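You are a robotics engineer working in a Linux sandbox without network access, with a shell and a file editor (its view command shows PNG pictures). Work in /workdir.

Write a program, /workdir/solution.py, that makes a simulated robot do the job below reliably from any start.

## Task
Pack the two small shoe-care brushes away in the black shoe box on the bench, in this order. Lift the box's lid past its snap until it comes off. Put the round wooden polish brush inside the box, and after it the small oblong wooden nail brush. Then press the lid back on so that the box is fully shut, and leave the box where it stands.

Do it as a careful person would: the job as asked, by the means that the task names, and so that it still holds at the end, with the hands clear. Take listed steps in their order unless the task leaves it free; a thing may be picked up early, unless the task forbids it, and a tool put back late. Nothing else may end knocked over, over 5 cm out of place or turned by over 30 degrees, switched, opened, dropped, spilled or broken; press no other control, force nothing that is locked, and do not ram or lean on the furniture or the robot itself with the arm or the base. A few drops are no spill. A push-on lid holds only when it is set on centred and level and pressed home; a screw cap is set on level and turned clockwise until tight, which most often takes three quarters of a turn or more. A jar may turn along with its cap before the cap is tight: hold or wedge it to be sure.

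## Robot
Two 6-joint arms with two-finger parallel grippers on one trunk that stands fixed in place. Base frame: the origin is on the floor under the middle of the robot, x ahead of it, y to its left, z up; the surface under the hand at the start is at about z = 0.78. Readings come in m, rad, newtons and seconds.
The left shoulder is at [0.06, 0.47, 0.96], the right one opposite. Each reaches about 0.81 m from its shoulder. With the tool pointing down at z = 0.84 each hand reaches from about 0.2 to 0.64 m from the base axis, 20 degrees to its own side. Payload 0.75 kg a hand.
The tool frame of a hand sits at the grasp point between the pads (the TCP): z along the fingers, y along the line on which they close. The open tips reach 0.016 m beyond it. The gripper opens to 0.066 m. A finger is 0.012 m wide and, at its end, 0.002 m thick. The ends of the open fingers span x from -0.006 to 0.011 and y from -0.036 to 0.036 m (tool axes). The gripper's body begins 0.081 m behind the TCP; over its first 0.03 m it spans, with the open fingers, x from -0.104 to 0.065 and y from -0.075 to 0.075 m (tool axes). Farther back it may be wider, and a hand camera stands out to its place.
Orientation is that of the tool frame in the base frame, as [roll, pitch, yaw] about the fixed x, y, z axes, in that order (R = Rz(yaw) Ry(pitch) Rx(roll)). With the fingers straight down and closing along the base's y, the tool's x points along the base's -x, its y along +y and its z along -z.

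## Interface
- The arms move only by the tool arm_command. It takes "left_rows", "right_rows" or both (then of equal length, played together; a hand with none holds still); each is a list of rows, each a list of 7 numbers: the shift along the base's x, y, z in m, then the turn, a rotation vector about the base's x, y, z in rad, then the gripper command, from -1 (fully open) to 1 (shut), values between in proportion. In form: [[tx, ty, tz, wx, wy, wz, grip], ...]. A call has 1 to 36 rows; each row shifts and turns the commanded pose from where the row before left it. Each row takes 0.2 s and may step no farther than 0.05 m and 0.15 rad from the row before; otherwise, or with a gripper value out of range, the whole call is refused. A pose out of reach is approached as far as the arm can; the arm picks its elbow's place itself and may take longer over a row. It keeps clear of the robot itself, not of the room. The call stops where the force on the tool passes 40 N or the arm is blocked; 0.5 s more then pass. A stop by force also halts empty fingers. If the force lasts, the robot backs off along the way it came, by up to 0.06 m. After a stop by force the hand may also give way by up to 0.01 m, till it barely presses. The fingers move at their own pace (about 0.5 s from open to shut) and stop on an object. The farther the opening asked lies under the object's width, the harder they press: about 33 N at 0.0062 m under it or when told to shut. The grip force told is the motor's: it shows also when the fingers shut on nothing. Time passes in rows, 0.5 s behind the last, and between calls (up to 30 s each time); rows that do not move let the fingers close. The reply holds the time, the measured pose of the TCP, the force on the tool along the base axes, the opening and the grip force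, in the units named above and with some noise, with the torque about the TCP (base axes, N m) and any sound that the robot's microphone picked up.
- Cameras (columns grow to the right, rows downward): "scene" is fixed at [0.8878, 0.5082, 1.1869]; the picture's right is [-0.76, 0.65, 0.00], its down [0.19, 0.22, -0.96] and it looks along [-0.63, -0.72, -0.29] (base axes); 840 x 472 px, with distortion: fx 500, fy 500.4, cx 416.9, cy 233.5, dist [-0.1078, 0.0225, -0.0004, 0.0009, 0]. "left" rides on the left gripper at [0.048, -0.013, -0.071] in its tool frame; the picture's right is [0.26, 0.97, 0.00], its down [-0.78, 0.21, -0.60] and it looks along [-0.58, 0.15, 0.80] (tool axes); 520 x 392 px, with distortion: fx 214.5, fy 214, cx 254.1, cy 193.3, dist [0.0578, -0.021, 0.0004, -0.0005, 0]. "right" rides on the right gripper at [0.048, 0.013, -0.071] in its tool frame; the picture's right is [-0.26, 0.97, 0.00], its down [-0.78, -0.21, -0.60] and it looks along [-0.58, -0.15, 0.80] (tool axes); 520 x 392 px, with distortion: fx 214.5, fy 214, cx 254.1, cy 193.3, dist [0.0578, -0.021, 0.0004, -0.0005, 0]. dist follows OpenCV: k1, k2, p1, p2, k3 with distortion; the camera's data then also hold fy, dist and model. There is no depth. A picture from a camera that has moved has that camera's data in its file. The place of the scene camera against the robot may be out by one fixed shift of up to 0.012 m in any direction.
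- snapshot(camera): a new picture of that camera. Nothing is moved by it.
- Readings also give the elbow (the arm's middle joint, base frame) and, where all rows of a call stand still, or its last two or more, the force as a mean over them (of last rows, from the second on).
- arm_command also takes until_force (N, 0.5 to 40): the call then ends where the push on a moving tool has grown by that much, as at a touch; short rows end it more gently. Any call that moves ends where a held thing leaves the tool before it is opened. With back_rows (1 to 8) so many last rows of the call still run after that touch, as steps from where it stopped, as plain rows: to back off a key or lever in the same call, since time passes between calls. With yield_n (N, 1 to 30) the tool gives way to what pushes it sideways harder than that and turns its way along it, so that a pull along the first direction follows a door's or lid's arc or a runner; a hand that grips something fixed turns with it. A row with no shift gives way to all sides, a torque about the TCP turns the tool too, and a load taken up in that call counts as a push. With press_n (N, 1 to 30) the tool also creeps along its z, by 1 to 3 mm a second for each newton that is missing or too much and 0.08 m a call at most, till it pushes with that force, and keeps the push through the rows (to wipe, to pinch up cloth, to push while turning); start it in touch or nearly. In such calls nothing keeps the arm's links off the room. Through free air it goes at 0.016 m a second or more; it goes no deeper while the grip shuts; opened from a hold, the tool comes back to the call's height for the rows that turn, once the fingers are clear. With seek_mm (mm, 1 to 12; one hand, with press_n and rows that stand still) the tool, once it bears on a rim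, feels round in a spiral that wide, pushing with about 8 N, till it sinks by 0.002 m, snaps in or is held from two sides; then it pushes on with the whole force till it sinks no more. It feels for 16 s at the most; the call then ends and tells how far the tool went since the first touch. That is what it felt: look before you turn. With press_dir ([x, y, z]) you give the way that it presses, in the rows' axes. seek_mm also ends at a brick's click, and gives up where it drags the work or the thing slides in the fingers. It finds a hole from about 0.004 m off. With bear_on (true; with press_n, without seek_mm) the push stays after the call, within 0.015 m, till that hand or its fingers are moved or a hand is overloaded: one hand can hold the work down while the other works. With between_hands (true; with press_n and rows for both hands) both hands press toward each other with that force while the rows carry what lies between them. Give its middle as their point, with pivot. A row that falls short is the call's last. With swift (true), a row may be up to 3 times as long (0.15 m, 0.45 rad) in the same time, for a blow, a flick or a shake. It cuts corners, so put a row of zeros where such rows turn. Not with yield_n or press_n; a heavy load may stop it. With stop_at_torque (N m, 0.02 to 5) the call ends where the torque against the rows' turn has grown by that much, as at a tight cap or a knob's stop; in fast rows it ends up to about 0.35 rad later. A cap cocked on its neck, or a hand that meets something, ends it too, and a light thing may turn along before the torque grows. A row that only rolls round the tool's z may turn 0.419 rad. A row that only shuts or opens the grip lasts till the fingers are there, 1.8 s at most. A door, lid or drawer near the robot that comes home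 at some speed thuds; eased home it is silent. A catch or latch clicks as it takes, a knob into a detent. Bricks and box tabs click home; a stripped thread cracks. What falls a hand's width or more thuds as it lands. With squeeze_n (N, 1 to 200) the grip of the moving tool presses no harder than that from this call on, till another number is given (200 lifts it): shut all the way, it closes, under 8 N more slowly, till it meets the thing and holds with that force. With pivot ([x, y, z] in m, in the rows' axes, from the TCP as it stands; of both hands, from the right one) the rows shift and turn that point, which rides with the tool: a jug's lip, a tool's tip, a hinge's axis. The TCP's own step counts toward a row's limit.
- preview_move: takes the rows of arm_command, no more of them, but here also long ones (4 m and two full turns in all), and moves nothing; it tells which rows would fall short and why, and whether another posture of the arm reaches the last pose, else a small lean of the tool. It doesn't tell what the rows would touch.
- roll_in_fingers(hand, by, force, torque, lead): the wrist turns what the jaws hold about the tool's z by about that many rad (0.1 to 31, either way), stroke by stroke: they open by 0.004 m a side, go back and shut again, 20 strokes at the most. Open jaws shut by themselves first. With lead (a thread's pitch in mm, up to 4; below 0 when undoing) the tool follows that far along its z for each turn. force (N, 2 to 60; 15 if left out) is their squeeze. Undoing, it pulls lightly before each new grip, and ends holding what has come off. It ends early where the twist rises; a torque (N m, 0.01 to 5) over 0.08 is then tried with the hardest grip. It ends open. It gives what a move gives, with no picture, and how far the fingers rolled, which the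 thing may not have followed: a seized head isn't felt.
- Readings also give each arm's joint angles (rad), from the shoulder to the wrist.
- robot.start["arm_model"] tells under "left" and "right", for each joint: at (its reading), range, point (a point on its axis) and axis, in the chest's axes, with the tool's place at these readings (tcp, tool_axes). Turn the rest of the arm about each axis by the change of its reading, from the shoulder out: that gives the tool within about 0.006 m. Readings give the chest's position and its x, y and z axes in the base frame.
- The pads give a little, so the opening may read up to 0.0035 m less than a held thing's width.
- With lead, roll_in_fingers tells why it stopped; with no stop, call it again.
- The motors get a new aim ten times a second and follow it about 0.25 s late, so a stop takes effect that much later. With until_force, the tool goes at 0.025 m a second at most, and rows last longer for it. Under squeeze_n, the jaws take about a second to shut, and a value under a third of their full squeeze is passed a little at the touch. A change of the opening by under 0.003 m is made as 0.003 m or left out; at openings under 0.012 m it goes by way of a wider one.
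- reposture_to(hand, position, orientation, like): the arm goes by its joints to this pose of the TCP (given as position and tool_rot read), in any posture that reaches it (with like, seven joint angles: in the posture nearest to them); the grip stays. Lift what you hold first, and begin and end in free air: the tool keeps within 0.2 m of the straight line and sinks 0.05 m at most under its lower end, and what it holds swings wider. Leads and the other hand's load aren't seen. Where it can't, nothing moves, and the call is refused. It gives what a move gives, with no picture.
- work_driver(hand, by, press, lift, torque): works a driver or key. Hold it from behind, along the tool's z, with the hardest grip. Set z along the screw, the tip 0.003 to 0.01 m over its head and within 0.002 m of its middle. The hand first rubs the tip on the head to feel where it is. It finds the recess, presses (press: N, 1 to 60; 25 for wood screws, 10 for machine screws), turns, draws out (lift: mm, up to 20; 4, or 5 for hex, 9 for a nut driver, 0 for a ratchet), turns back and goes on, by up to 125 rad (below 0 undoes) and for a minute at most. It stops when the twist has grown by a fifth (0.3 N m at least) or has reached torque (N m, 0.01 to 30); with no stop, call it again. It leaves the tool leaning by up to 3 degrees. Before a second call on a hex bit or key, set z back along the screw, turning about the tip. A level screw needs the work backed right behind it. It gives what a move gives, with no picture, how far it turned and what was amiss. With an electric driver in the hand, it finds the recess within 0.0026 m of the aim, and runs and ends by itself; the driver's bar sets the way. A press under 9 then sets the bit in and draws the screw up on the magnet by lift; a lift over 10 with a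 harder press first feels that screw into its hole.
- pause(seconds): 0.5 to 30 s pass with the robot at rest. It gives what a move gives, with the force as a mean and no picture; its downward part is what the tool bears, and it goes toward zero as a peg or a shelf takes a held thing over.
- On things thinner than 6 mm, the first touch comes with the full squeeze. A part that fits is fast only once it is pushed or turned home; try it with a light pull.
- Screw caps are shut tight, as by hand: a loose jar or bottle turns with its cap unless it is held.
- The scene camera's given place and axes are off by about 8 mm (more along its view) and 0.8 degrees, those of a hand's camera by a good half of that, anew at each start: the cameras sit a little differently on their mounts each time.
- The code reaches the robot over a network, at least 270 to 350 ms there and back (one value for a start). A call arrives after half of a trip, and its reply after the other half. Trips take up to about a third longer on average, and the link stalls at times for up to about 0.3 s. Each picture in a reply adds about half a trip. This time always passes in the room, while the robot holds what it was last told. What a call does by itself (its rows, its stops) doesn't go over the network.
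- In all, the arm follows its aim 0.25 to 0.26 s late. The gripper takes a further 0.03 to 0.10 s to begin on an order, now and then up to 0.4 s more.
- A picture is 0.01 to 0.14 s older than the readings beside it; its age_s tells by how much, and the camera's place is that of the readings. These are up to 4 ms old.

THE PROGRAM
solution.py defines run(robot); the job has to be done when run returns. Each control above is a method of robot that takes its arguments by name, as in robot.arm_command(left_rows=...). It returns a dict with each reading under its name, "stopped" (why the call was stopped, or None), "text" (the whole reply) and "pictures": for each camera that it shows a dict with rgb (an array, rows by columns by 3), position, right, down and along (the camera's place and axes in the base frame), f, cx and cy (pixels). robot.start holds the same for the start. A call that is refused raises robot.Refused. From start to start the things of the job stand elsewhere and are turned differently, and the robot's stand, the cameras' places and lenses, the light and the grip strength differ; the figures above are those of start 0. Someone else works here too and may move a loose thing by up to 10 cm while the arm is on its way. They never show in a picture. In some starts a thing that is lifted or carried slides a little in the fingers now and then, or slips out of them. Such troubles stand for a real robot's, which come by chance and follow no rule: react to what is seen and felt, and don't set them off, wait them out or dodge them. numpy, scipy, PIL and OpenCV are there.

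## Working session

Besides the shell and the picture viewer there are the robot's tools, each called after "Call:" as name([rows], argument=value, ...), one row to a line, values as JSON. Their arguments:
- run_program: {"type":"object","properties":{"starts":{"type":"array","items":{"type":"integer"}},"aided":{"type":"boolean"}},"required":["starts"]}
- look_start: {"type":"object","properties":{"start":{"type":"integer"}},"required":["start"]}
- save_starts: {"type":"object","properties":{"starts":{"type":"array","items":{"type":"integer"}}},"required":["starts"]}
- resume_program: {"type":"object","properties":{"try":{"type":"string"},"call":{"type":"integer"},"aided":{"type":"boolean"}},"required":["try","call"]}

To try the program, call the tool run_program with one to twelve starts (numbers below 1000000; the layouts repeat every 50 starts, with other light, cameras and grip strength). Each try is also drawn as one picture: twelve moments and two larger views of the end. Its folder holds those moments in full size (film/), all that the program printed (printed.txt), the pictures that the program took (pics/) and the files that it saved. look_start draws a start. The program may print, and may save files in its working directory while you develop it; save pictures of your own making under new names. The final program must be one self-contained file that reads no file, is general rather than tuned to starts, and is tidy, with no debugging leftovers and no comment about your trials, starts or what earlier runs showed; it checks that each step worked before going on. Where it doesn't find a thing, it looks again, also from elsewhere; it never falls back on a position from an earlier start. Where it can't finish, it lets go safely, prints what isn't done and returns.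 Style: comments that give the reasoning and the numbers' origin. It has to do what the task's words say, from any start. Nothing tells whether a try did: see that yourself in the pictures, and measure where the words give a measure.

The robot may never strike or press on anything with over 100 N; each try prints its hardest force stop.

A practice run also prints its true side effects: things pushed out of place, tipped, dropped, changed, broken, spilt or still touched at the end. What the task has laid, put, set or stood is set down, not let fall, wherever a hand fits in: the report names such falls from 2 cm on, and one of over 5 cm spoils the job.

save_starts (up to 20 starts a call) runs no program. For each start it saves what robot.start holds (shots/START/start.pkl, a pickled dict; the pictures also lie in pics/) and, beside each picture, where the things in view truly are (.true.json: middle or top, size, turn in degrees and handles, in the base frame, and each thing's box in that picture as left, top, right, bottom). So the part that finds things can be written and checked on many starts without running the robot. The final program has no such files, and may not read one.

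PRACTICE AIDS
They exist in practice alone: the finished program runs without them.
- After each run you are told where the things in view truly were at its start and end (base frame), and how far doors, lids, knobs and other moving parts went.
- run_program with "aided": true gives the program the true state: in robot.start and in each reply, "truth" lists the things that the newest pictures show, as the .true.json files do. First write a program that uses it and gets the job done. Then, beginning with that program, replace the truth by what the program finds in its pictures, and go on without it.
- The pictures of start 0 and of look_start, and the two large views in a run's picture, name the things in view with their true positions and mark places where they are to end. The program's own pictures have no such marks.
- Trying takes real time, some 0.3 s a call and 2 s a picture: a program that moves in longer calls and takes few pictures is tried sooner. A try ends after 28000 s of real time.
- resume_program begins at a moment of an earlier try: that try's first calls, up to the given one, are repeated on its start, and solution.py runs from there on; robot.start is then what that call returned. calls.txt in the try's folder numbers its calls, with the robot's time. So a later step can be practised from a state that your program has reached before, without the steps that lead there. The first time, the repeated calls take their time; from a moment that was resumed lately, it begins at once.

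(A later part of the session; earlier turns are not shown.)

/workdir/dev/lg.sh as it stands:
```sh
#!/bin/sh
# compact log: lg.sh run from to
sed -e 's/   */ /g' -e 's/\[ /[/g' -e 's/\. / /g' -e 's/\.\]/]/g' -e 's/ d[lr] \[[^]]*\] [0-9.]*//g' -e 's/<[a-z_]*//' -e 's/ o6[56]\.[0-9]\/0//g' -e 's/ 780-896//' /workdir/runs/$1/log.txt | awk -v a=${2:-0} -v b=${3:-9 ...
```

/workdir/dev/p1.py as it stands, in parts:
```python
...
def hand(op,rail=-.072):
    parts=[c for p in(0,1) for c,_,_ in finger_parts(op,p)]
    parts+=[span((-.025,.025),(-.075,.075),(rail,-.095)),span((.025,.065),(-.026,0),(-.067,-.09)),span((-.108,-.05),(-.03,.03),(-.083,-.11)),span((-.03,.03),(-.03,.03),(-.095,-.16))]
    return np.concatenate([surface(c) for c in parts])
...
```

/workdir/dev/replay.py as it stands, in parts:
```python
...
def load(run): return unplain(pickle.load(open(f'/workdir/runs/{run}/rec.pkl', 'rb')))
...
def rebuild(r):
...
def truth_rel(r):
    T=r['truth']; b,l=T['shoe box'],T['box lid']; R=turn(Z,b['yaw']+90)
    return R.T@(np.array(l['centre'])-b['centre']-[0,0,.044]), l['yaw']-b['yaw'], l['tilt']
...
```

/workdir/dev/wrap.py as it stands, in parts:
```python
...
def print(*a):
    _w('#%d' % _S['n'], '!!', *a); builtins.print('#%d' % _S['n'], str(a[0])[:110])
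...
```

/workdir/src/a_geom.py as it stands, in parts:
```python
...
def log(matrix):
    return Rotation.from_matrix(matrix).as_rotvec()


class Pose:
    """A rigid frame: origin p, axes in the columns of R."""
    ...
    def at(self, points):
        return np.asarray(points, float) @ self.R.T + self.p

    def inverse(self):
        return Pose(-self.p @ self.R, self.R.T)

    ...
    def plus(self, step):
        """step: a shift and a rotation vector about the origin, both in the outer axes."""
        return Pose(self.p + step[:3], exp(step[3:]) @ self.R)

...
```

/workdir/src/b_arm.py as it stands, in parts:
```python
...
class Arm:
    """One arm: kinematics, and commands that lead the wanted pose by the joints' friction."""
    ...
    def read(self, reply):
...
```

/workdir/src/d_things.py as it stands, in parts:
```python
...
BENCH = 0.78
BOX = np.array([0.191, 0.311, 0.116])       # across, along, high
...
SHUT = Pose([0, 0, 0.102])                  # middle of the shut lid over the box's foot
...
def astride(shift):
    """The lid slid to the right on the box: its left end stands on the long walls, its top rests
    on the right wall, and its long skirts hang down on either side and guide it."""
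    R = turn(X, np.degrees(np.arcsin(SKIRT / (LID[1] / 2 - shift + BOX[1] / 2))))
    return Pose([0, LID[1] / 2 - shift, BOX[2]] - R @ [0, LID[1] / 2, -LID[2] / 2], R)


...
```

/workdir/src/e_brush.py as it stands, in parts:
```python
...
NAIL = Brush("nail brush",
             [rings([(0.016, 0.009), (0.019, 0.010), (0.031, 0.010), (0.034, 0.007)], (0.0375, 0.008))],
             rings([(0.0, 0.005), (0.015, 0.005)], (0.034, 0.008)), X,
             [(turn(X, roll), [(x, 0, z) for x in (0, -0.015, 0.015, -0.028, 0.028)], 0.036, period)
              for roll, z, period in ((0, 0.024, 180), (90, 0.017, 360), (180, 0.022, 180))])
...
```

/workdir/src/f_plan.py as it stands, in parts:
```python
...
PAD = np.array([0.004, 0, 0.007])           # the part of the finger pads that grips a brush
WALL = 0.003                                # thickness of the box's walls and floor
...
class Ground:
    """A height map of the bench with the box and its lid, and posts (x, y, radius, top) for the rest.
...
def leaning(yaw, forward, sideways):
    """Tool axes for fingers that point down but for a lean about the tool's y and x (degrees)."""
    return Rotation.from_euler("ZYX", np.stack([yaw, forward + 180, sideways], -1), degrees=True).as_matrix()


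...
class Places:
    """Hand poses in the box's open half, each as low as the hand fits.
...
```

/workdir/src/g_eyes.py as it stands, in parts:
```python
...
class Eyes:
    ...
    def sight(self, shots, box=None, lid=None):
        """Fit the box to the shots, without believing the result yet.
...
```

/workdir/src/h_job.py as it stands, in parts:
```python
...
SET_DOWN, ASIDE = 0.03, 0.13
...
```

```bash
cd /workdir; cat dev/t5.py dev/env.py; sh dev/lg.sh 025_start10 128 175 190 | head -70
```

```text
exec(open('/workdir/dev/replay.py').read())
ims=[]
for a in sys.argv[1:]:
    run,ns=a.split(':'); R=load(run)
    for r in R:
        if ns!='L' and str(r['n']) not in ns.split(','): continue
        e,shots,k=rebuild(r)
        if ns=='L' and not ('lid' in k or r['loads']['right']): continue
        guesses=[dict(lid=g) for g in (e.lid,SHUT,astride(.06))] if 'lid' in k else [k]
        best=None
        for g in guesses:
            s=e.sight(shots,*r['a'],**g)
            if best is None or s.merit>best[0].merit: best=(s,LAST[0])
        p,y,t=truth_rel(r); print(run[4:],r['n'],describe(e,best[0]),'| true',np.round(p*1000).astype(int),'y%d t%d'%(y,t))
        if ns!='L': ims+=[overlay(v,best[1][1]) for v in best[1][0][-2:]]
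if ims: show(ims,4 if len(ims)>6 else 2,1 if len(ims)<=6 else .8)
import glob,pickle,json,sys,time
exec(''.join(open(f).read() for f in sorted(glob.glob('/workdir/src/*.py'))))
np.set_printoptions(precision=3,suppress=True,linewidth=200)
def show(ims,cols,sc=1,path='/workdir/dev/o.png'):
    h=max(i.shape[0] for i in ims); w=max(i.shape[1] for i in ims)
    ims=[np.pad(i,((0,h-i.shape[0]),(0,w-i.shape[1]),(0,0))) for i in ims]
    while len(ims)%cols: ims.append(ims[0]*0)
    o=np.vstack([np.hstack(ims[i:i+cols]) for i in range(0,len(ims),cols)])
    cv2.imwrite(path,cv2.resize(o,None,fx=sc,fy=sc,interpolation=cv2.INTER_AREA if sc<1 else cv2.INTER_CUBIC))
def bgr(rgb,g=0.7,text=''):
    im=np.ascontiguousarray((255*(np.clip(rgb,0,255)[...,::-1]/255.)**g).astype(np.uint8))
    cv2.putText(im,text,(4,14),0,0.5,(0,255,255),1); return im
def dotsat(im,uv,c=(0,255,0),r=1):
    for u in uv: cv2.circle(im,(int(round(u[0]*4)),int(round(u[1]*4))),int(r*4),c,-1,cv2.LINE_AA,2)
#128 265s push_lid R[460 -275 903] F[0 0 -9] o0.0/25 | lid[463 -93 883 y-90 t0 865-901] box[463 -94 838 y-90 t0] round[442 -41 815 y63 t0 784-846] nail[507 -3 801 y-87 t0 784-818]
#128 miss [-1 2 1] [0.4 -0.4 0.2]
#129 266s draw_back R[461 -291 902] F[16 3 -6] o0.0/25 | 
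#129 miss [-1 1 1] [0.3 -0 0.1]
#130 268s draw_back R[461 -336 902] F[13 2 -6] o0.0/25 | 
#130 miss [-1 0 0] [0.1 -0.2 -0.2]
#131 273s travel L[340 18 1077] F[-10 16 -8] R[456 -485 903] F[-10 6 6] | 
#133 sight [78 0] [0.79 0 ] s1.4 box [461 -96] y-1.0 lid/seat [2 -141 -2] [4.2 0.8 2.5] | 
#133 sight [70 45] [0.81 0.94] s1.3 box [463 -97] y-1.3 lid/seat [0 -4 2] [-0.1 -0.1 0 ] | 
#134 280s travel L[348 176 1063] F[11 -11 2] R[458 -97 949] F[2 3 6] o0.0/22 | 
#135 282s press_lid R[461 -98 920] F[3 3 7] o0.0/22 | 
#136 284s press_lid R[458 -99 918] F[6 6 0] o0.0/23 | 
#137 287s press_lid R[458 -99 918] F[-1 -1 -1] o0.0/23 | 
#138 289s press_lid R[458 -100 917] F[1 -2 6] o0.0/23 | lid[464 -94 883 y-90 t0 865-901]
#139 291s press_lid R[458 -100 917] F[-8 -7 6] o0.0/23 | lid[463 -94 883 y-90 t0 865-901]
#140 >> ['heard: snap']
#140 293s press_lid R[458 -100 916] F[7 6 17] o0.0/23 | lid[463 -94 882 y-90 t0 864-900]
#141 295s press_lid R[460 -99 964] F[-1 -2 -9] o0.0/23 | lid[460 -96 882 y-90 t0 864-900] box[460 -96 838 y-90 t0] round[439 -43 815 y63 t0 784-846] nail[504 -6 801 y-87 t0 784-818]
#141 miss [0 -1 3] [0.1 -0.1 -0.1]
#142 300s travel L[342 23 1072] F[-2 4 0] R[456 -338 902] F[-11 1 6] | 
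#144 sight [69 55] [0.9 0.6] s2.5 box [463 -98] y-1.0 lid/seat [-4 -5 5] [0.3 0.2 0.5] | 
#144 sight [75 52] [0.9 0.57] s2.5 box [464 -98] y-0.9 lid/seat [-5 -5 10] [0.4 3.3 0.6] | 
#145 303s pinch_lid R[457 -290 878] F[-12 1 8] | 
#146 sight [64] [0.83] s3.3 box [459 -101] y-1.1 | 
#147 305s pinch_lid R[456 -281 880] F[14 -1 -11] | 
#148 308s pinch_lid R[455 -268 882] F[10 -2 -11] | nail[504 -5 801 y-87 t0 784-818]
#148 miss [1 0 0] [0.1 0 0 ]
#150 sight [59] [0.34] s1.0 box [460 -101] y-1.0 | 
#151 311s pinch_lid R[456 -268 884] F[7 0 -4] o34.8/33 | lid[460 -94 882 y-90 t0 864-901] box[460 -94 838 y-90 t0] round[439 -42 815 y63 t0 784-846] nail[504 -4 801 y-87 t0 784-818]
#152 312s lift_lid R[456 -268 884] F[8 0 -9] | lid[460 -94 882 y-90 t0 864-900] round[439 -41 815 y63 t0 784-846]
#153 314s draw_back R[454 -283 886] F[3 2 -7] | 
#153 miss [2 0 -1] [-0.3 -0 -0.5]
#154 316s draw_back R[452 -326 885] F[-13 4 7] | 
#154 miss [2 -1 0] [-0.2 -0.1 -0.1]
#154 !! Setback: the lid is not loose between the fingers
#155 318s travel L[337 18 1075] F[2 -2 -7] R[455 -350 906] F[-12 2 5] | 
#157 sight [54 64] [0.83 0.74] s1.0 box [460 -100] y-1.0 lid/seat [-1 -4 3] [0.5 0.6 0.5] | 
#157 sight [56 64] [0.88 0.73] s1.2 box [460 -102] y-1.0 lid/seat [0 -2 1] [-0.1 0.4 0.1] | 
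#158 322s leave L[337 17 1072] F[11 -16 9] R[457 -351 1002] F[8 -2 -6] | 
#158 !! Done.
end lid[460 -94 882 y-90 t0 864-900] box[460 -94 838 y-90 t0] round[439 -41 815 y63 t0 784-846] nail[504 -4 801 y-87 t0 784-818]
```

```bash
cd /workdir; ls runs/*/rec.pkl | tr '\n' ' '; cat > dev/t7.py <<'EOF'
exec(open('/workdir/dev/replay.py').read())
for f in sorted(glob.glob('/workdir/runs/02[0-9]*/rec.pkl')):
    run=f.split('/')[-2]
    if run.startswith('024'): continue
    for r in load(run):
        if not r['loads']['right'] or len(r['shots'])!=2: continue
        e,shots,k=rebuild(r)
        h=e.body.right; rel=(e.box*SHUT).inverse()*h.pose*h.load
        s=e.sight(shots); fit=(s.box*SHUT).inverse()*h.reading.plus(h.J@s.offsets[h])*s.lid
        p,y,t=truth_rel(r)
        print(run[:3]+run[9:],r['n'],s.hits.astype(int),np.round(s.shares,2),'prior',np.round((rel.p-p)*1000).astype(int),np.round(np.degrees(log(rel.R)),1),'fit',np.round((fit.p-p)*1000).astype(int),np.round(np.degrees(log(fit.R)),1),'true y',y,'t',t)
print(r['truth']['box lid'])
EOF
export OMP_NUM_THREADS=1 OPENBLAS_NUM_THREADS=1; python3 dev/t7.py
```

```text
runs/014_start14/rec.pkl runs/015_start12/rec.pkl runs/016_start12/rec.pkl runs/017_start12/rec.pkl runs/018_start12/rec.pkl runs/019_start0/rec.pkl runs/019_start1/rec.pkl runs/019_start12/rec.pkl runs/020_start0/rec.pkl runs/020_start12/rec.pkl runs/021_start0/rec.pkl runs/021_start14/rec.pkl runs/021_start51/rec.pkl runs/021_start63/rec.pkl runs/022_start0/rec.pkl runs/022_start2/rec.pkl runs/022_start5/rec.pkl runs/022_start63/rec.pkl runs/023_start1/rec.pkl runs/023_start3/rec.pkl runs/023_start4/rec.pkl runs/023_start6/rec.pkl runs/023_start7/rec.pkl runs/023_start8/rec.pkl runs/024_start100/rec.pkl runs/024_start101/rec.pkl runs/024_start102/rec.pkl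 runs/024_start103/rec.pkl runs/024_start104/rec.pkl runs/024_start105/rec.pkl runs/024_start106/rec.pkl runs/024_start107/rec.pkl runs/024_start108/rec.pkl runs/024_start109/rec.pkl runs/024_start110/rec.pkl runs/024_start111/rec.pkl runs/025_start10/rec.pkl runs/025_start11/rec.pkl runs/025_start3/rec.pkl runs/025_start6/rec.pkl runs/025_start8/rec.pkl runs/025_start9/rec.pkl 0200 58 [ 69 107] [0.73 0.72] prior [ 1  6 -2] [ 7.9 -7.3 -1.1] fit [-1  0 -1] [ 9.1 -6.1 -0.4] true y 0.0 t 11
02012 34 [78 92] [0.7  0.62] prior [ 1  3 -2] [ 7.9 -6.9 -0.3] fit [ 4 -1 -1] [ 8.9 -6.5 -1. ] true y 0.0 t 11
0210 35 [ 75 107] [0.68 0.73] prior [1 6 0] [ 7.8 -6.3 -0.4] fit [-2  0  0] [ 8.  -5.4  0.1] true y 0.0 t 10
02114 37 [ 96 110] [0.78 0.76] prior [ 2  2 -2] [ 8.  -7.2 -0. ] fit [ 0 -1 -2] [ 7.6 -7.6  0.2] true y 1.0 t 10
02114 219 [ 90 108] [0.76 0.74] prior [ 2  4 -1] [ 7.7 -6.7 -0.4] fit [-1 -1 -1] [ 7.8 -7.4  0.2] true y 0.0 t 10
02151 34 [ 87 124] [0.85 0.86] prior [ 1  7 -3] [ 7.9 -6.3  0.1] fit [ 1  1 -4] [ 7.7 -6.9 -0.1] true y 1.0 t 10
02163 34 [ 81 118] [0.71 0.83] prior [ 4  6 -4] [ 7.8 -6.5 -0.3] fit [ 1  0 -1] [ 9.4 -7.1  0.4] true y 0.0 t 11
0220 34 [79 96] [0.8 0.7] prior [ 4  5 -4] [ 7.8 -6.3  2.3] fit [ 3 -1 -1] [ 8.4 -6.8  2.4] true y 3.0 t 11
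0222 34 [ 83 100] [0.83 0.71] prior [ 2  4 -3] [ 8.4 -6.6  2. ] fit [ 3  0 -1] [ 9.9 -6.1  2.2] true y 2.0 t 12
0225 34 [ 58 100] [0.54 0.69] prior [ 3 10 -3] [ 8.  -6.9  2.2] fit [ 4  2 -2] [ 8.5 -5.6  2.2] true y 4.0 t 11
02263 35 [ 88 113] [0.79 0.8 ] prior [ 2  4 -5] [ 7.9 -6.4  2.2] fit [ 2 -1 -3] [ 8.8 -7.2  2.4] true y 3.0 t 11
0231 35 [ 63 110] [0.71 0.82] prior [0 8 1] [ 8.5 -6.7  2.2] fit [ 3  1 -1] [ 7.8 -5.   1.5] true y 2.0 t 10
0233 34 [81 99] [0.84 0.76] prior [ 1  5 -3] [ 8.1 -6.2  2.2] fit [ 3 -1 -2] [ 8.2 -6.5  1.8] true y 3.0 t 11
0234 34 [ 75 102] [0.82 0.82] prior [ 1  5 -3] [ 8.  -5.8  2.4] fit [ 2  1 -2] [ 8.2 -6.1  2.4] true y 3.0 t 10
0236 35 [ 81 102] [0.88 0.83] prior [ 4  6 -2] [ 8.1 -6.9  2.3] fit [ 3  1 -3] [ 7.4 -6.9  2.8] true y 4.0 t 10
0237 34 [75 96] [0.9  0.72] prior [ 4  8 -4] [ 8.1 -6.7  2.3] fit [ 1  3 -4] [ 8.4 -6.2  2.6] true y 4.0 t 11
0238 35 [83 95] [0.9  0.73] prior [0 3 5] [ 8.2 -6.4  2.5] fit [ 2  0 -2] [ 5.7 -6.5  2.5] true y 3.0 t 9
02510 34 [ 80 102] [0.89 0.77] prior [ 1  5 -2] [ 8.2 -6.4  2.4] fit [ 2  1 -1] [ 8.5 -6.4  2.1] true y 3.0 t 10
02511 34 [79 94] [0.89 0.7 ] prior [ 4  8 -4] [ 8.1 -6.3  2.4] fit [ 4  0 -6] [ 7.1 -6.2  2.3] true y 4.0 t 11
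0253 34 [ 86 101] [0.83 0.78] prior [ 0  5 -2] [ 7.9 -6.2  2.3] fit [ 2  0 -3] [ 7.5 -6.6  1.9] true y 3.0 t 10
0256 31 [81 99] [0.86 0.8 ] prior [ 3  5 -2] [ 8.2 -6.6  2.3] fit [ 3  0 -3] [ 7.3 -6.1  2.5] true y 3.0 t 10
0258 32 [85 97] [0.92 0.75] prior [ 0  6 -3] [ 8.2 -6.3  2.3] fit [ 1  1 -1] [ 8.7 -6.6  2.3] true y 3.0 t 10
0259 34 [ 69 105] [0.72 0.74] prior [4 1 1] [ 8.1 -6.9  2.3] fit [14  6 -9] [ 5.1 -6.3 -1.3] true y 3.0 t 10
0259 56 [ 28 100] [0.45 0.68] prior [  0 -14  22] [ 8.  -6.6  2. ] fit [ -5 -13   2] [ 0.4 -7.6  3.2] true y 4.0 t 7
{'name': 'box lid', 'centre': [0.426, -0.256, 0.868], 'size': [0.319, 0.199, 0.036], 'yaw': -102.0, 'tilt': 24, 'foot_top_z': [0.779, 0.957]}
```

```bash
cd /workdir; sh dev/lg.sh 025_start6 60 200 170 | grep -v "miss \[" | grep -v "sight" | head -120; grep -l "held thing left" runs/02*/log.txt
```

```text
#60 98s draw_back R[501 -463 861] F[-15 8 5] | 
#61 100s travel L[374 21 1073] F[-10 17 -11] R[506 -482 906] F[-14 6 5] | 
#64 104s travel L[250 200 1050] F[9 -11 3] | 
#65 brushes roun0 [582 159] y10 s0.94 v1.00 nail0 [358 70] y77 s0.59 v0.84
#66 110s travel L[538 112 977] F[3 -4 7] | 
#67 brushes roun0 [576 161] y-6 s1.04 v1.00
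#68 116s travel L[574 178 908] F[-24 12 -4] | 
#69 brushes~ roun0 [576 161] y-18 s0.98 v1.00
#70 119s pick L[574 166 880] F[-19 9 1] | round[515 172 811 y166 t0 780-842]
#71 brushes~ roun0 [559 139] y-24 s0.14 v1.00
#71 !! Setback: the round polish brush is not where it was
#72 123s travel L[253 198 1049] F[10 -11 2] | 
#73 brushes roun0 [516 158] y-4 s1.10 v1.00 nail0 [363 63] y76 s0.66 v0.64
#74 128s travel L[508 195 976] F[4 -2 6] | 
#75 brushes roun0 [513 164] y-2 s1.06 v1.00
#76 135s travel L[504 177 906] F[3 -1 5] | 
#77 brushes~ roun0 [513 164] y-3 s1.10 v1.00
#78 138s pick L[513 171 880] F[-14 9 0] | 
#79 brushes~ roun0 [513 164] y0 s1.06 v1.00
#80 141s pick L[515 166 836] F[3 -1 5] o56.5/0 | 
#81 brushes~ roun0 [513 166] y8 s0.89 v1.00
#82 143s pick L[514 165 835] F[1 1 6] o29.2/25 | round[511 171 811 y165 t0 780-842]
#83 145s pick L[515 165 873] F[-1 1 -9] o29.2/24 | round[512 172 849 y165 t1 817-880]
#83 place hand [459 -36 851] brush [457 -36 826] tilt 4 stretch 0.589
#84 149s travel L[458 -38 984] F[-12 15 -3] o29.2/25 | round[462 -37 961 y165 t17 922-999]
#87 151s put L[460 -37 984] F[17 -20 4] o29.2/24 | round[465 -38 961 y165 t18 922-1000]
#88 154s put L[460 -31 869] F[-20 25 -2] o29.2/25 | round[461 -27 845 y163 t4 812-878]
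#89 156s put L[458 -37 851] F[-6 9 4] o29.2/25 | round[459 -34 828 y162 t5 795-861]
#90 157s put L[458 -38 850] F[2 -2 3] o43.2/0 | round[459 -39 815 y163 t0 784-846]
#91 160s put L[457 -42 994] F[16 -20 2] o43.2/0 | 
#92 163s travel L[457 48 1005] F[17 -15 2] | 
#93 brushes roun0 [455 -52] y-8 s0.92 v1.00
#94 168s travel L[250 199 1053] F[9 -10 4] | 
#95 brushes nail0 [360 66] y69 s0.74 v0.80
#96 173s travel L[353 103 979] F[2 -2 7] | 
#97 brushes nail0 [363 63] y68 s1.13 v1.00
#98 185s travel L[386 133 864] F[4 -1 5] | 
#99 brushes~ nail0 [363 63] y70 s1.02 v1.00
#100 189s pick L[380 109 847] F[4 0 5] | 
#101 brushes~ nail0 [363 63] y70 s0.79 v1.00
#102 191s pick L[371 94 811] F[-9 8 6] o59.9/0 | 
#103 192s pick L[374 91 812] F[-12 7 5] o59.9/0 | 
#104 brushes~ nail0 [365 64] y65 s0.42 v0.95
#104 !! Setback: the nail brush is not where it was
#105 200s travel L[248 194 1046] F[9 -10 4] | 
#106 brushes nail0 [360 64] y70 s0.66 v0.90
#107 205s travel L[350 102 980] F[2 -2 7] | 
#108 brushes nail0 [362 64] y68 s1.13 v1.00
#109 216s travel L[382 115 876] F[3 -1 6] | 
#110 brushes~ nail0 [362 64] y69 s1.07 v1.00
#111 219s pick L[377 102 853] F[3 -1 5] | 
#112 brushes~ nail0 [362 64] y68 s1.01 v1.00
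#113 222s pick L[370 91 810] F[4 -2 5] o59.9/0 | 
#114 223s pick L[372 89 811] F[-12 8 3] o59.9/0 | 
#115 brushes~ nail0 [362 64] y69 s0.74 v1.00
#116 225s pick L[373 88 811] F[-1 1 5] o35.1/25 | nail[368 72 797 y68 t0 780-814]
#117 >> ['stopped in row 4 (left hand): the held thing left the tool; the commanded pose is now the measured one']
#117 228s pick L[374 88 851] F[-2 2 0] o0.0/18 | 
#117 !! Setback: stopped in row 4 (left hand): the held thing left the tool
#118 233s travel L[253 192 1047] F[8 -11 4] | 
#119 brushes nail0 [360 66] y76 s0.66 v0.76
#120 238s travel L[353 100 983] F[1 -4 7] | 
#121 brushes nail0 [363 63] y68 s1.15 v1.00
#122 250s travel L[389 120 880] F[4 -1 6] | 
#123 brushes~ nail0 [363 63] y66 s1.06 v1.00
#124 253s pick L[378 100 855] F[-12 8 1] | 
#125 brushes~ nail0 [363 63] y68 s1.02 v1.00
#126 256s pick L[371 89 812] F[4 -2 6] o59.9/0 | 
#127 257s pick L[374 91 813] F[-13 10 4] o59.9/0 | 
#128 brushes~ nail0 [365 63] y70 s0.75 v1.00
#129 259s pick L[375 90 813] F[-13 9 3] o35.3/25 | nail[368 71 797 y67 t0 780-814]
#130 261s pick L[375 90 852] F[-2 1 -9] o35.3/25 | nail[369 72 836 y67 t1 819-853]
#130 place hand [497 -20 855] brush [506 -11 824] tilt 46 stretch 0.590
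#131 >> ['stopped in row 5 (left hand): the held thing left the tool; the commanded pose is now the measured one']
#131 264s travel L[382 86 1001] F[3 -2 2] o0.0/20 | nail[397 168 797 y96 t0 780-814]
#132 265s put L[383 86 1002] F[-11 8 -5] o0.0/20 | 
#132 !! Setback: stopped in row 5 (left hand): the held thing left the tool
#133 271s travel L[252 201 1047] F[9 -11 3] | 
#134 brushes nail0 [395 155] y96 s1.04 v0.73
#135 276s travel L[381 100 985] F[-5 4 2] | 
#136 brushes nail0 [393 158] y97 s1.14 v1.00
#137 289s travel L[384 237 869] F[4 1 6] | 
#138 brushes~ nail0 [394 159] y96 s0.89 v0.91
#139 295s pick L[390 212 847] F[-11 4 4] | 
#140 brushes~ nail0 [394 159] y97 s0.73 v0.85
#141 298s pick L[392 190 811] F[-7 4 7] o59.9/0 | 
#142 brushes~ nail0 [404 158] y104 s0.29 v0.43
#143 300s pick L[393 190 811] F[-5 3 3] o35.3/25 | nail[398 168 797 y94 t0 780-814]
#144 302s pick L[392 189 850] F[-2 0 -9] o35.3/25 | nail[397 167 836 y94 t0 818-853]
#144 place hand [494 -4 862] brush [493 -4 826] tilt 66 stretch 0.588
#145 >> ['stopped in row 7 (left hand): the held thing left the tool; the commanded pose is now the measured one']
#145 305s travel L[404 177 998] F[-1 0 -1] o0.0/18 | nail[355 266 797 y-153 t77 776-819]
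#146 306s put L[407 179 1004] F[-5 1 -7] o0.0/18 | 
#146 !! Setback: stopped in row 7 (left hand): the held thing left the tool
#147 310s travel L[257 202 1047] F[9 -11 2] | 
#148 brushes nail1 [356 256] y26 s1.00 v1.00
#149 316s travel L[344 201 990] F[1 -2 7] | 
#150 brushes nail1 [353 258] y25 s0.94 v1.00
#151 328s travel L[287 234 858] F[-1 -3 5] | 
#152 brushes~ nail1 [341 257] y28 s0.59 v1.00
#153 334s pick L[294 235 839] F[-5 9 5] | 
#154 brushes~ nail1 [320 247] y30 s0.08 v1.00
#154 !! Setback: the nail brush is not where it was
#155 339s travel L[254 198 1043] F[0 -3 -5] | 
#156 brushes nail1 [351 260] y26 s1.03 v1.00
#157 344s travel L[340 207 988] F[1 -2 7] | 
#158 brushes nail1 [354 257] y25 s0.93 v1.00
#159 360s travel L[418 289 860] F[4 -1 5] | 
#160 brushes~ nail1 [359 269] y28 s0.29 v1.00
#160 !! Setback: the nail brush is not where it was
#161 368s travel L[252 198 1047] F[10 -11 5] | 
#162 brushes nail1 [354 263] y25 s0.99 v1.00
#163 373s travel L[342 205 989] F[0 -2 7] | 
#164 brushes nail1 [353 262] y25 s0.93 v1.00
#165 384s travel L[279 254 862] F[1 -3 6] | 
#166 brushes~ nail1 [343 264] y25 s0.77 v1.00
#167 391s pick L[298 250 847] F[-2 0 -8] | 
#168 brushes~ nail1 [340 262] y26 s0.74 v1.00
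#169 393s pick L[311 254 802] F[-4 1 11] o59.9/1 | 
#170 394s pick L[313 251 806] F[1 3 -9] o59.6/0 | 
runs/021_start0/log.txt
runs/021_start14/log.txt
runs/021_start51/log.txt
runs/023_start6/log.txt
runs/025_start6/log.txt
runs/025_start9/log.txt
```

```bash
cd /workdir; for r in 021_start0 021_start14 021_start51 023_start6; do echo == $r; grep -B4 -A2 "held thing left the tool;" runs/$r/log.txt | grep -v "miss \[" | sed -e 's/   */ /g' | cut -c1-170 | head -24; done; ls runs/025_start6 | grep -v '^v' ; sed -n '114,134p' runs/025_start6/calls.txt | cut -c1-200
```

```text
== 021_start0
#36 58s lift_lid<lay_lid_astride R[ 504 -311 935] F[-15 1 6] o34.8/33 | lid[495 -139 960 y-85 t13 901-1019]
#37 61s lift_lid<lay_lid_astride R[ 505 -310 909] F[-16 2 7] o34.8/34 | lid[494 -138 935 y-84 t13 874-996]
#38 62s lift_lid<lay_lid_astride R[ 517 -311 908] F[-17 0 7] o34.8/33 | lid[507 -138 934 y-85 t13 873-994] box[517 -96 838 y-89 t0 780-896]
#39 64s lift_lid<lay_lid_astride R[ 518 -311 898] F[-15 1 11] o34.8/33 | lid[509 -139 927 y-85 t13 870-984] box[516 -97 838 y-89 t0 780-896]
#40 >> ['stopped in row 5 (right hand): the held thing left the tool; the commanded pose is now the measured one']
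#40 67s lift_lid<lay_lid_astride R[ 517 -312 879] F[-3 0 0] o0.0/23 | lid[513 -119 896 y-88 t7 859-932] box[512 -84 838 y-88 t0 780-896]
#41 69s lift_lid<lay_lid_astride R[ 517 -312 879] F[-1 0 0] o66.0/0 | 
== 021_start14
#39 62s lift_lid<lay_lid_astride R[ 486 -355 932] F[ 4 -2 3] o34.7/32 | lid[502 -183 956 y-88 t10 904-1007]
#40 64s lift_lid<lay_lid_astride R[ 486 -355 906] F[-13 3 6] o34.7/33 | lid[501 -183 932 y-88 t11 879-984]
#41 66s lift_lid<lay_lid_astride R[ 498 -357 906] F[-15 1 7] o34.7/33 | lid[514 -184 931 y-89 t11 879-983] box[517 -148 838 y-89 t0 780-896]
#42 68s lift_lid<lay_lid_astride R[ 498 -357 898] F[-13 2 9] o34.8/33 | lid[513 -185 925 y-88 t10 875-975] box[517 -148 838 y-89 t0 780-897]
#43 >> ['stopped in row 5 (right hand): the held thing left the tool; the commanded pose is now the measured one']
#43 70s lift_lid<lay_lid_astride R[ 497 -356 885] F[-5 1 0] o0.0/27 | lid[517 -167 897 y-89 t6 861-932] box[517 -147 838 y-89 t0 780-896]
#44 72s lift_lid<lay_lid_astride R[ 496 -356 885] F[-3 1 0] o65.8/0 | 
== 021_start51
#100 177s pick<pack L[279 150 810] F[ 3 -3 6] o59.8/0 | 
#101 sight [0] [0.] s0.0 box [465. -48.] y-0.3 dl [0. 0. 0.] 0.0 | 
#101 brushes nail0 [262. 143.] c0.94 v0.73
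#102 179s pick<pack L[279 150 809] F[-2 4 6] o34.9/33 | 
#103 >> ['stopped in row 4 (left hand): the held thing left the tool; the commanded pose is now the measured one']
#103 182s pick<pack L[280 151 849] F[ 1 -1 1] o0.0/25 | nail[267 152 797 y21 t0 780-814]
#103 !! Setback: stopped in row 4 (left hand): the held thing left the tool
== 023_start6
#100 175s pick<pack L[378 100 809] F[ 4 -2 5] o59.9/0 | 
#101 sight [22] [0.96] s0.3 box [ 508. -105.] y-1.5 dl [0. 0. 0.] 0.0 | 
#101 brushes nail0 [365. 68.] c0.91 v0.58
#102 178s pick<pack L[377 101 807] F[-2 2 4] o35.1/25 | nail[366 73 797 y69 t0 780-814]
#103 >> ['stopped in row 4 (left hand): the held thing left the tool; the commanded pose is now the measured one']
#103 180s pick<pack L[378 100 846] F[-2 1 -1] o0.0/18 | nail[368 74 797 y72 t0 780-814]
#103 !! Setback: stopped in row 4 (left hand): the held thing left the tool
calls.txt
film
film.png
log.txt
pics
printed.txt
rec.pkl
solution.py
114 223.0 s arm_command
115 223.3 s snapshot
116 225.2 s arm_command
117 227.6 s arm_command
118 233.3 s arm_command
119 233.6 s snapshot
120 238.5 s arm_command
121 238.8 s snapshot
122 250.0 s arm_command
123 250.3 s snapshot
124 253.3 s arm_command
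125 253.7 s snapshot
126 256.2 s arm_command
127 257.2 s arm_command
128 257.6 s snapshot
129 259.4 s arm_command
130 261.2 s arm_command
131 264.1 s arm_command
132 265.3 s arm_command
133 270.6 s arm_command
134 271.0 s snapshot
```

```bash
cd /workdir; cat dev/p2.py; cat > dev/p4.py <<'EOF'
exec(open('/workdir/dev/env.py').read())
st=pickle.load(open('/workdir/shots/0/start.pkl','rb')); arm=Arm('left',st)
for bx,by in ((.46,-.05),(.46,-.1),(.51,-.05),(.46,-.15),(.51,-.1),(.51,-.15)):
    box=Pose([bx,by+.004,BENCH]); lid=astride(ASIDE)
    P=Places(arm,Ground(box,lid,[],around=BOX[2]),.048); o=''
    for off in (0,.012,.02,.028):
        o+=' | off%d:'%(off*1000)
        for lean in (0,-15,-30,-45):
            best=9
            for sgn in (1,-1):
                R=leaning(0,lean,0); hand=Pose(np.array([sgn*off,0,.022])-R@PAD,R); held=hand.inverse()
                p=P.best(NAIL,held); best=min(best,(p*held).at(NAIL.middle)[2]-BENCH-WALL-.017)
            o+=' %2.0f'%(best*1000)
    print(bx,by,o,flush=True)
EOF
export OMP_NUM_THREADS=1 OPENBLAS_NUM_THREADS=1; time python3 dev/p4.py; grep -h "place hand" runs/025*/log.txt | cut -c1-110
```

```text
exec(open('/workdir/dev/env.py').read())
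def desc(h):
    z=h.R[:,2]; return '%s lean%2.0f'%(np.round(h.p,3),np.degrees(np.arccos(-z[2])))
def guided(y0):
    th=np.degrees(np.arcsin(.033/(y0+.1555))); R=turn(X,th)
    return Pose(np.array([0,y0,.116])-R@[0,.1595,-.018],R)
lid=guided(float(sys.argv[1]))
for i in [int(a) for a in sys.argv[2:]]:
    T={t['name']:t for c in ['scene','left','right'] for t in json.load(open(f'shots/{i}/pics/000_{c}.true.json'))['things']}
    arm=Arm('left',pickle.load(open(f'shots/{i}/start.pkl','rb'))); b=T['shoe box']; box=Pose([*b['centre'][:2],BENCH])
    F={B:Find(1,B,B.rests[0],T[B.name]['yaw'],np.array(T[B.name]['centre'][:2])) for B in (ROUND,NAIL)}
    posts=posts_for(NAIL,F[NAIL].pose); t=time.time()
    for B in (ROUND,NAIL):
        g=Ground(box,lid,posts); P=Places(arm,Ground(box,lid,posts,BOX[2]),.048); t1=time.time(); h=best_grip(arm,F[B],g,P,[])
        if h is None: print(i,B.name,'NONE'); continue
        held=h.inverse()*F[B].pose; pl=P.best(B,held); bp=pl*held
        print(i,np.round(box.p[:2],2),B.name[:5],'grip',desc(h),'off %.3f'%np.linalg.norm((h.at(PAD)-F[B].pose.p)[:2]),'place',desc(box.inverse()*pl),'fall %.3f gap %.3f tilt %.0f'%(bp.at(B.middle)[2]-.783-B.middle[2],bp.at(B.points)[:,2].min()-.783,np.degrees(np.arccos(min(1,bp.R[2,2])))),'%.1f %.1fs'%(t1-t,time.time()-t1)); t=time.time()
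        posts=posts_for(B,Pose([*bp.p[:2],.783]))
0.46 -0.05  | off0:  5 10 18 22 | off12:  4  7 15 20 | off20:  3  5 13 20 | off28:  3  2 11 18
0.46 -0.1  | off0: 13 14 19 22 | off12: 11 14 18 22 | off20: 10 14 20 20 | off28:  9 16 17 19
0.51 -0.05  | off0: 13 13 18 22 | off12:  9 12 17 22 | off20:  9 12 17 20 | off28:  5 11 17 19
0.46 -0.15  | off0: 37 38 36 37 | off12: 39 35 31 27 | off20: 38 33 27 24 | off28: 36 32 23 25
0.51 -0.1  | off0: 32 33 33 31 | off12: 31 31 27 24 | off20: 36 29 24 25 | off28: 33 29 22 20
0.51 -0.15  | off0: 55 56 55 55 | off12: 51 52 48 45 | off20: 47 49 43 40 | off28: 44 47 38 33
#82    place hand [441. -55. 838.] brush [443. -53. 815.] tilt 1 stretch 0.588
#107    place hand [486.  14. 831.] brush [495. -18. 818.] tilt 34 stretch 0.587
#80    place hand [443.   1. 839.] brush [444.  -2. 814.] tilt 1 stretch 0.585
#102    place hand [486. -50. 844.] brush [491. -31. 819.] tilt 35 stretch 0.587
#77    place hand [434.   2. 843.] brush [433.  12. 821.] tilt 24 stretch 0.581
#101    place hand [458. -19. 841.] brush [469.  -7. 817.] tilt 31 stretch 0.586
#83    place hand [459. -36. 851.] brush [457. -36. 826.] tilt 4 stretch 0.589
#130    place hand [497. -20. 855.] brush [506. -11. 824.] tilt 46 stretch 0.590
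#144    place hand [494.  -4. 862.] brush [493.  -4. 826.] tilt 66 stretch 0.588
#83    place hand [438.  -2. 844.] brush [440.  10. 821.] tilt 31 stretch 0.587
#107    place hand [474. -53. 846.] brush [482. -27. 818.] tilt 33 stretch 0.587
real	0m40.107s
user	0m36.198s
sys	0m1.128s
```

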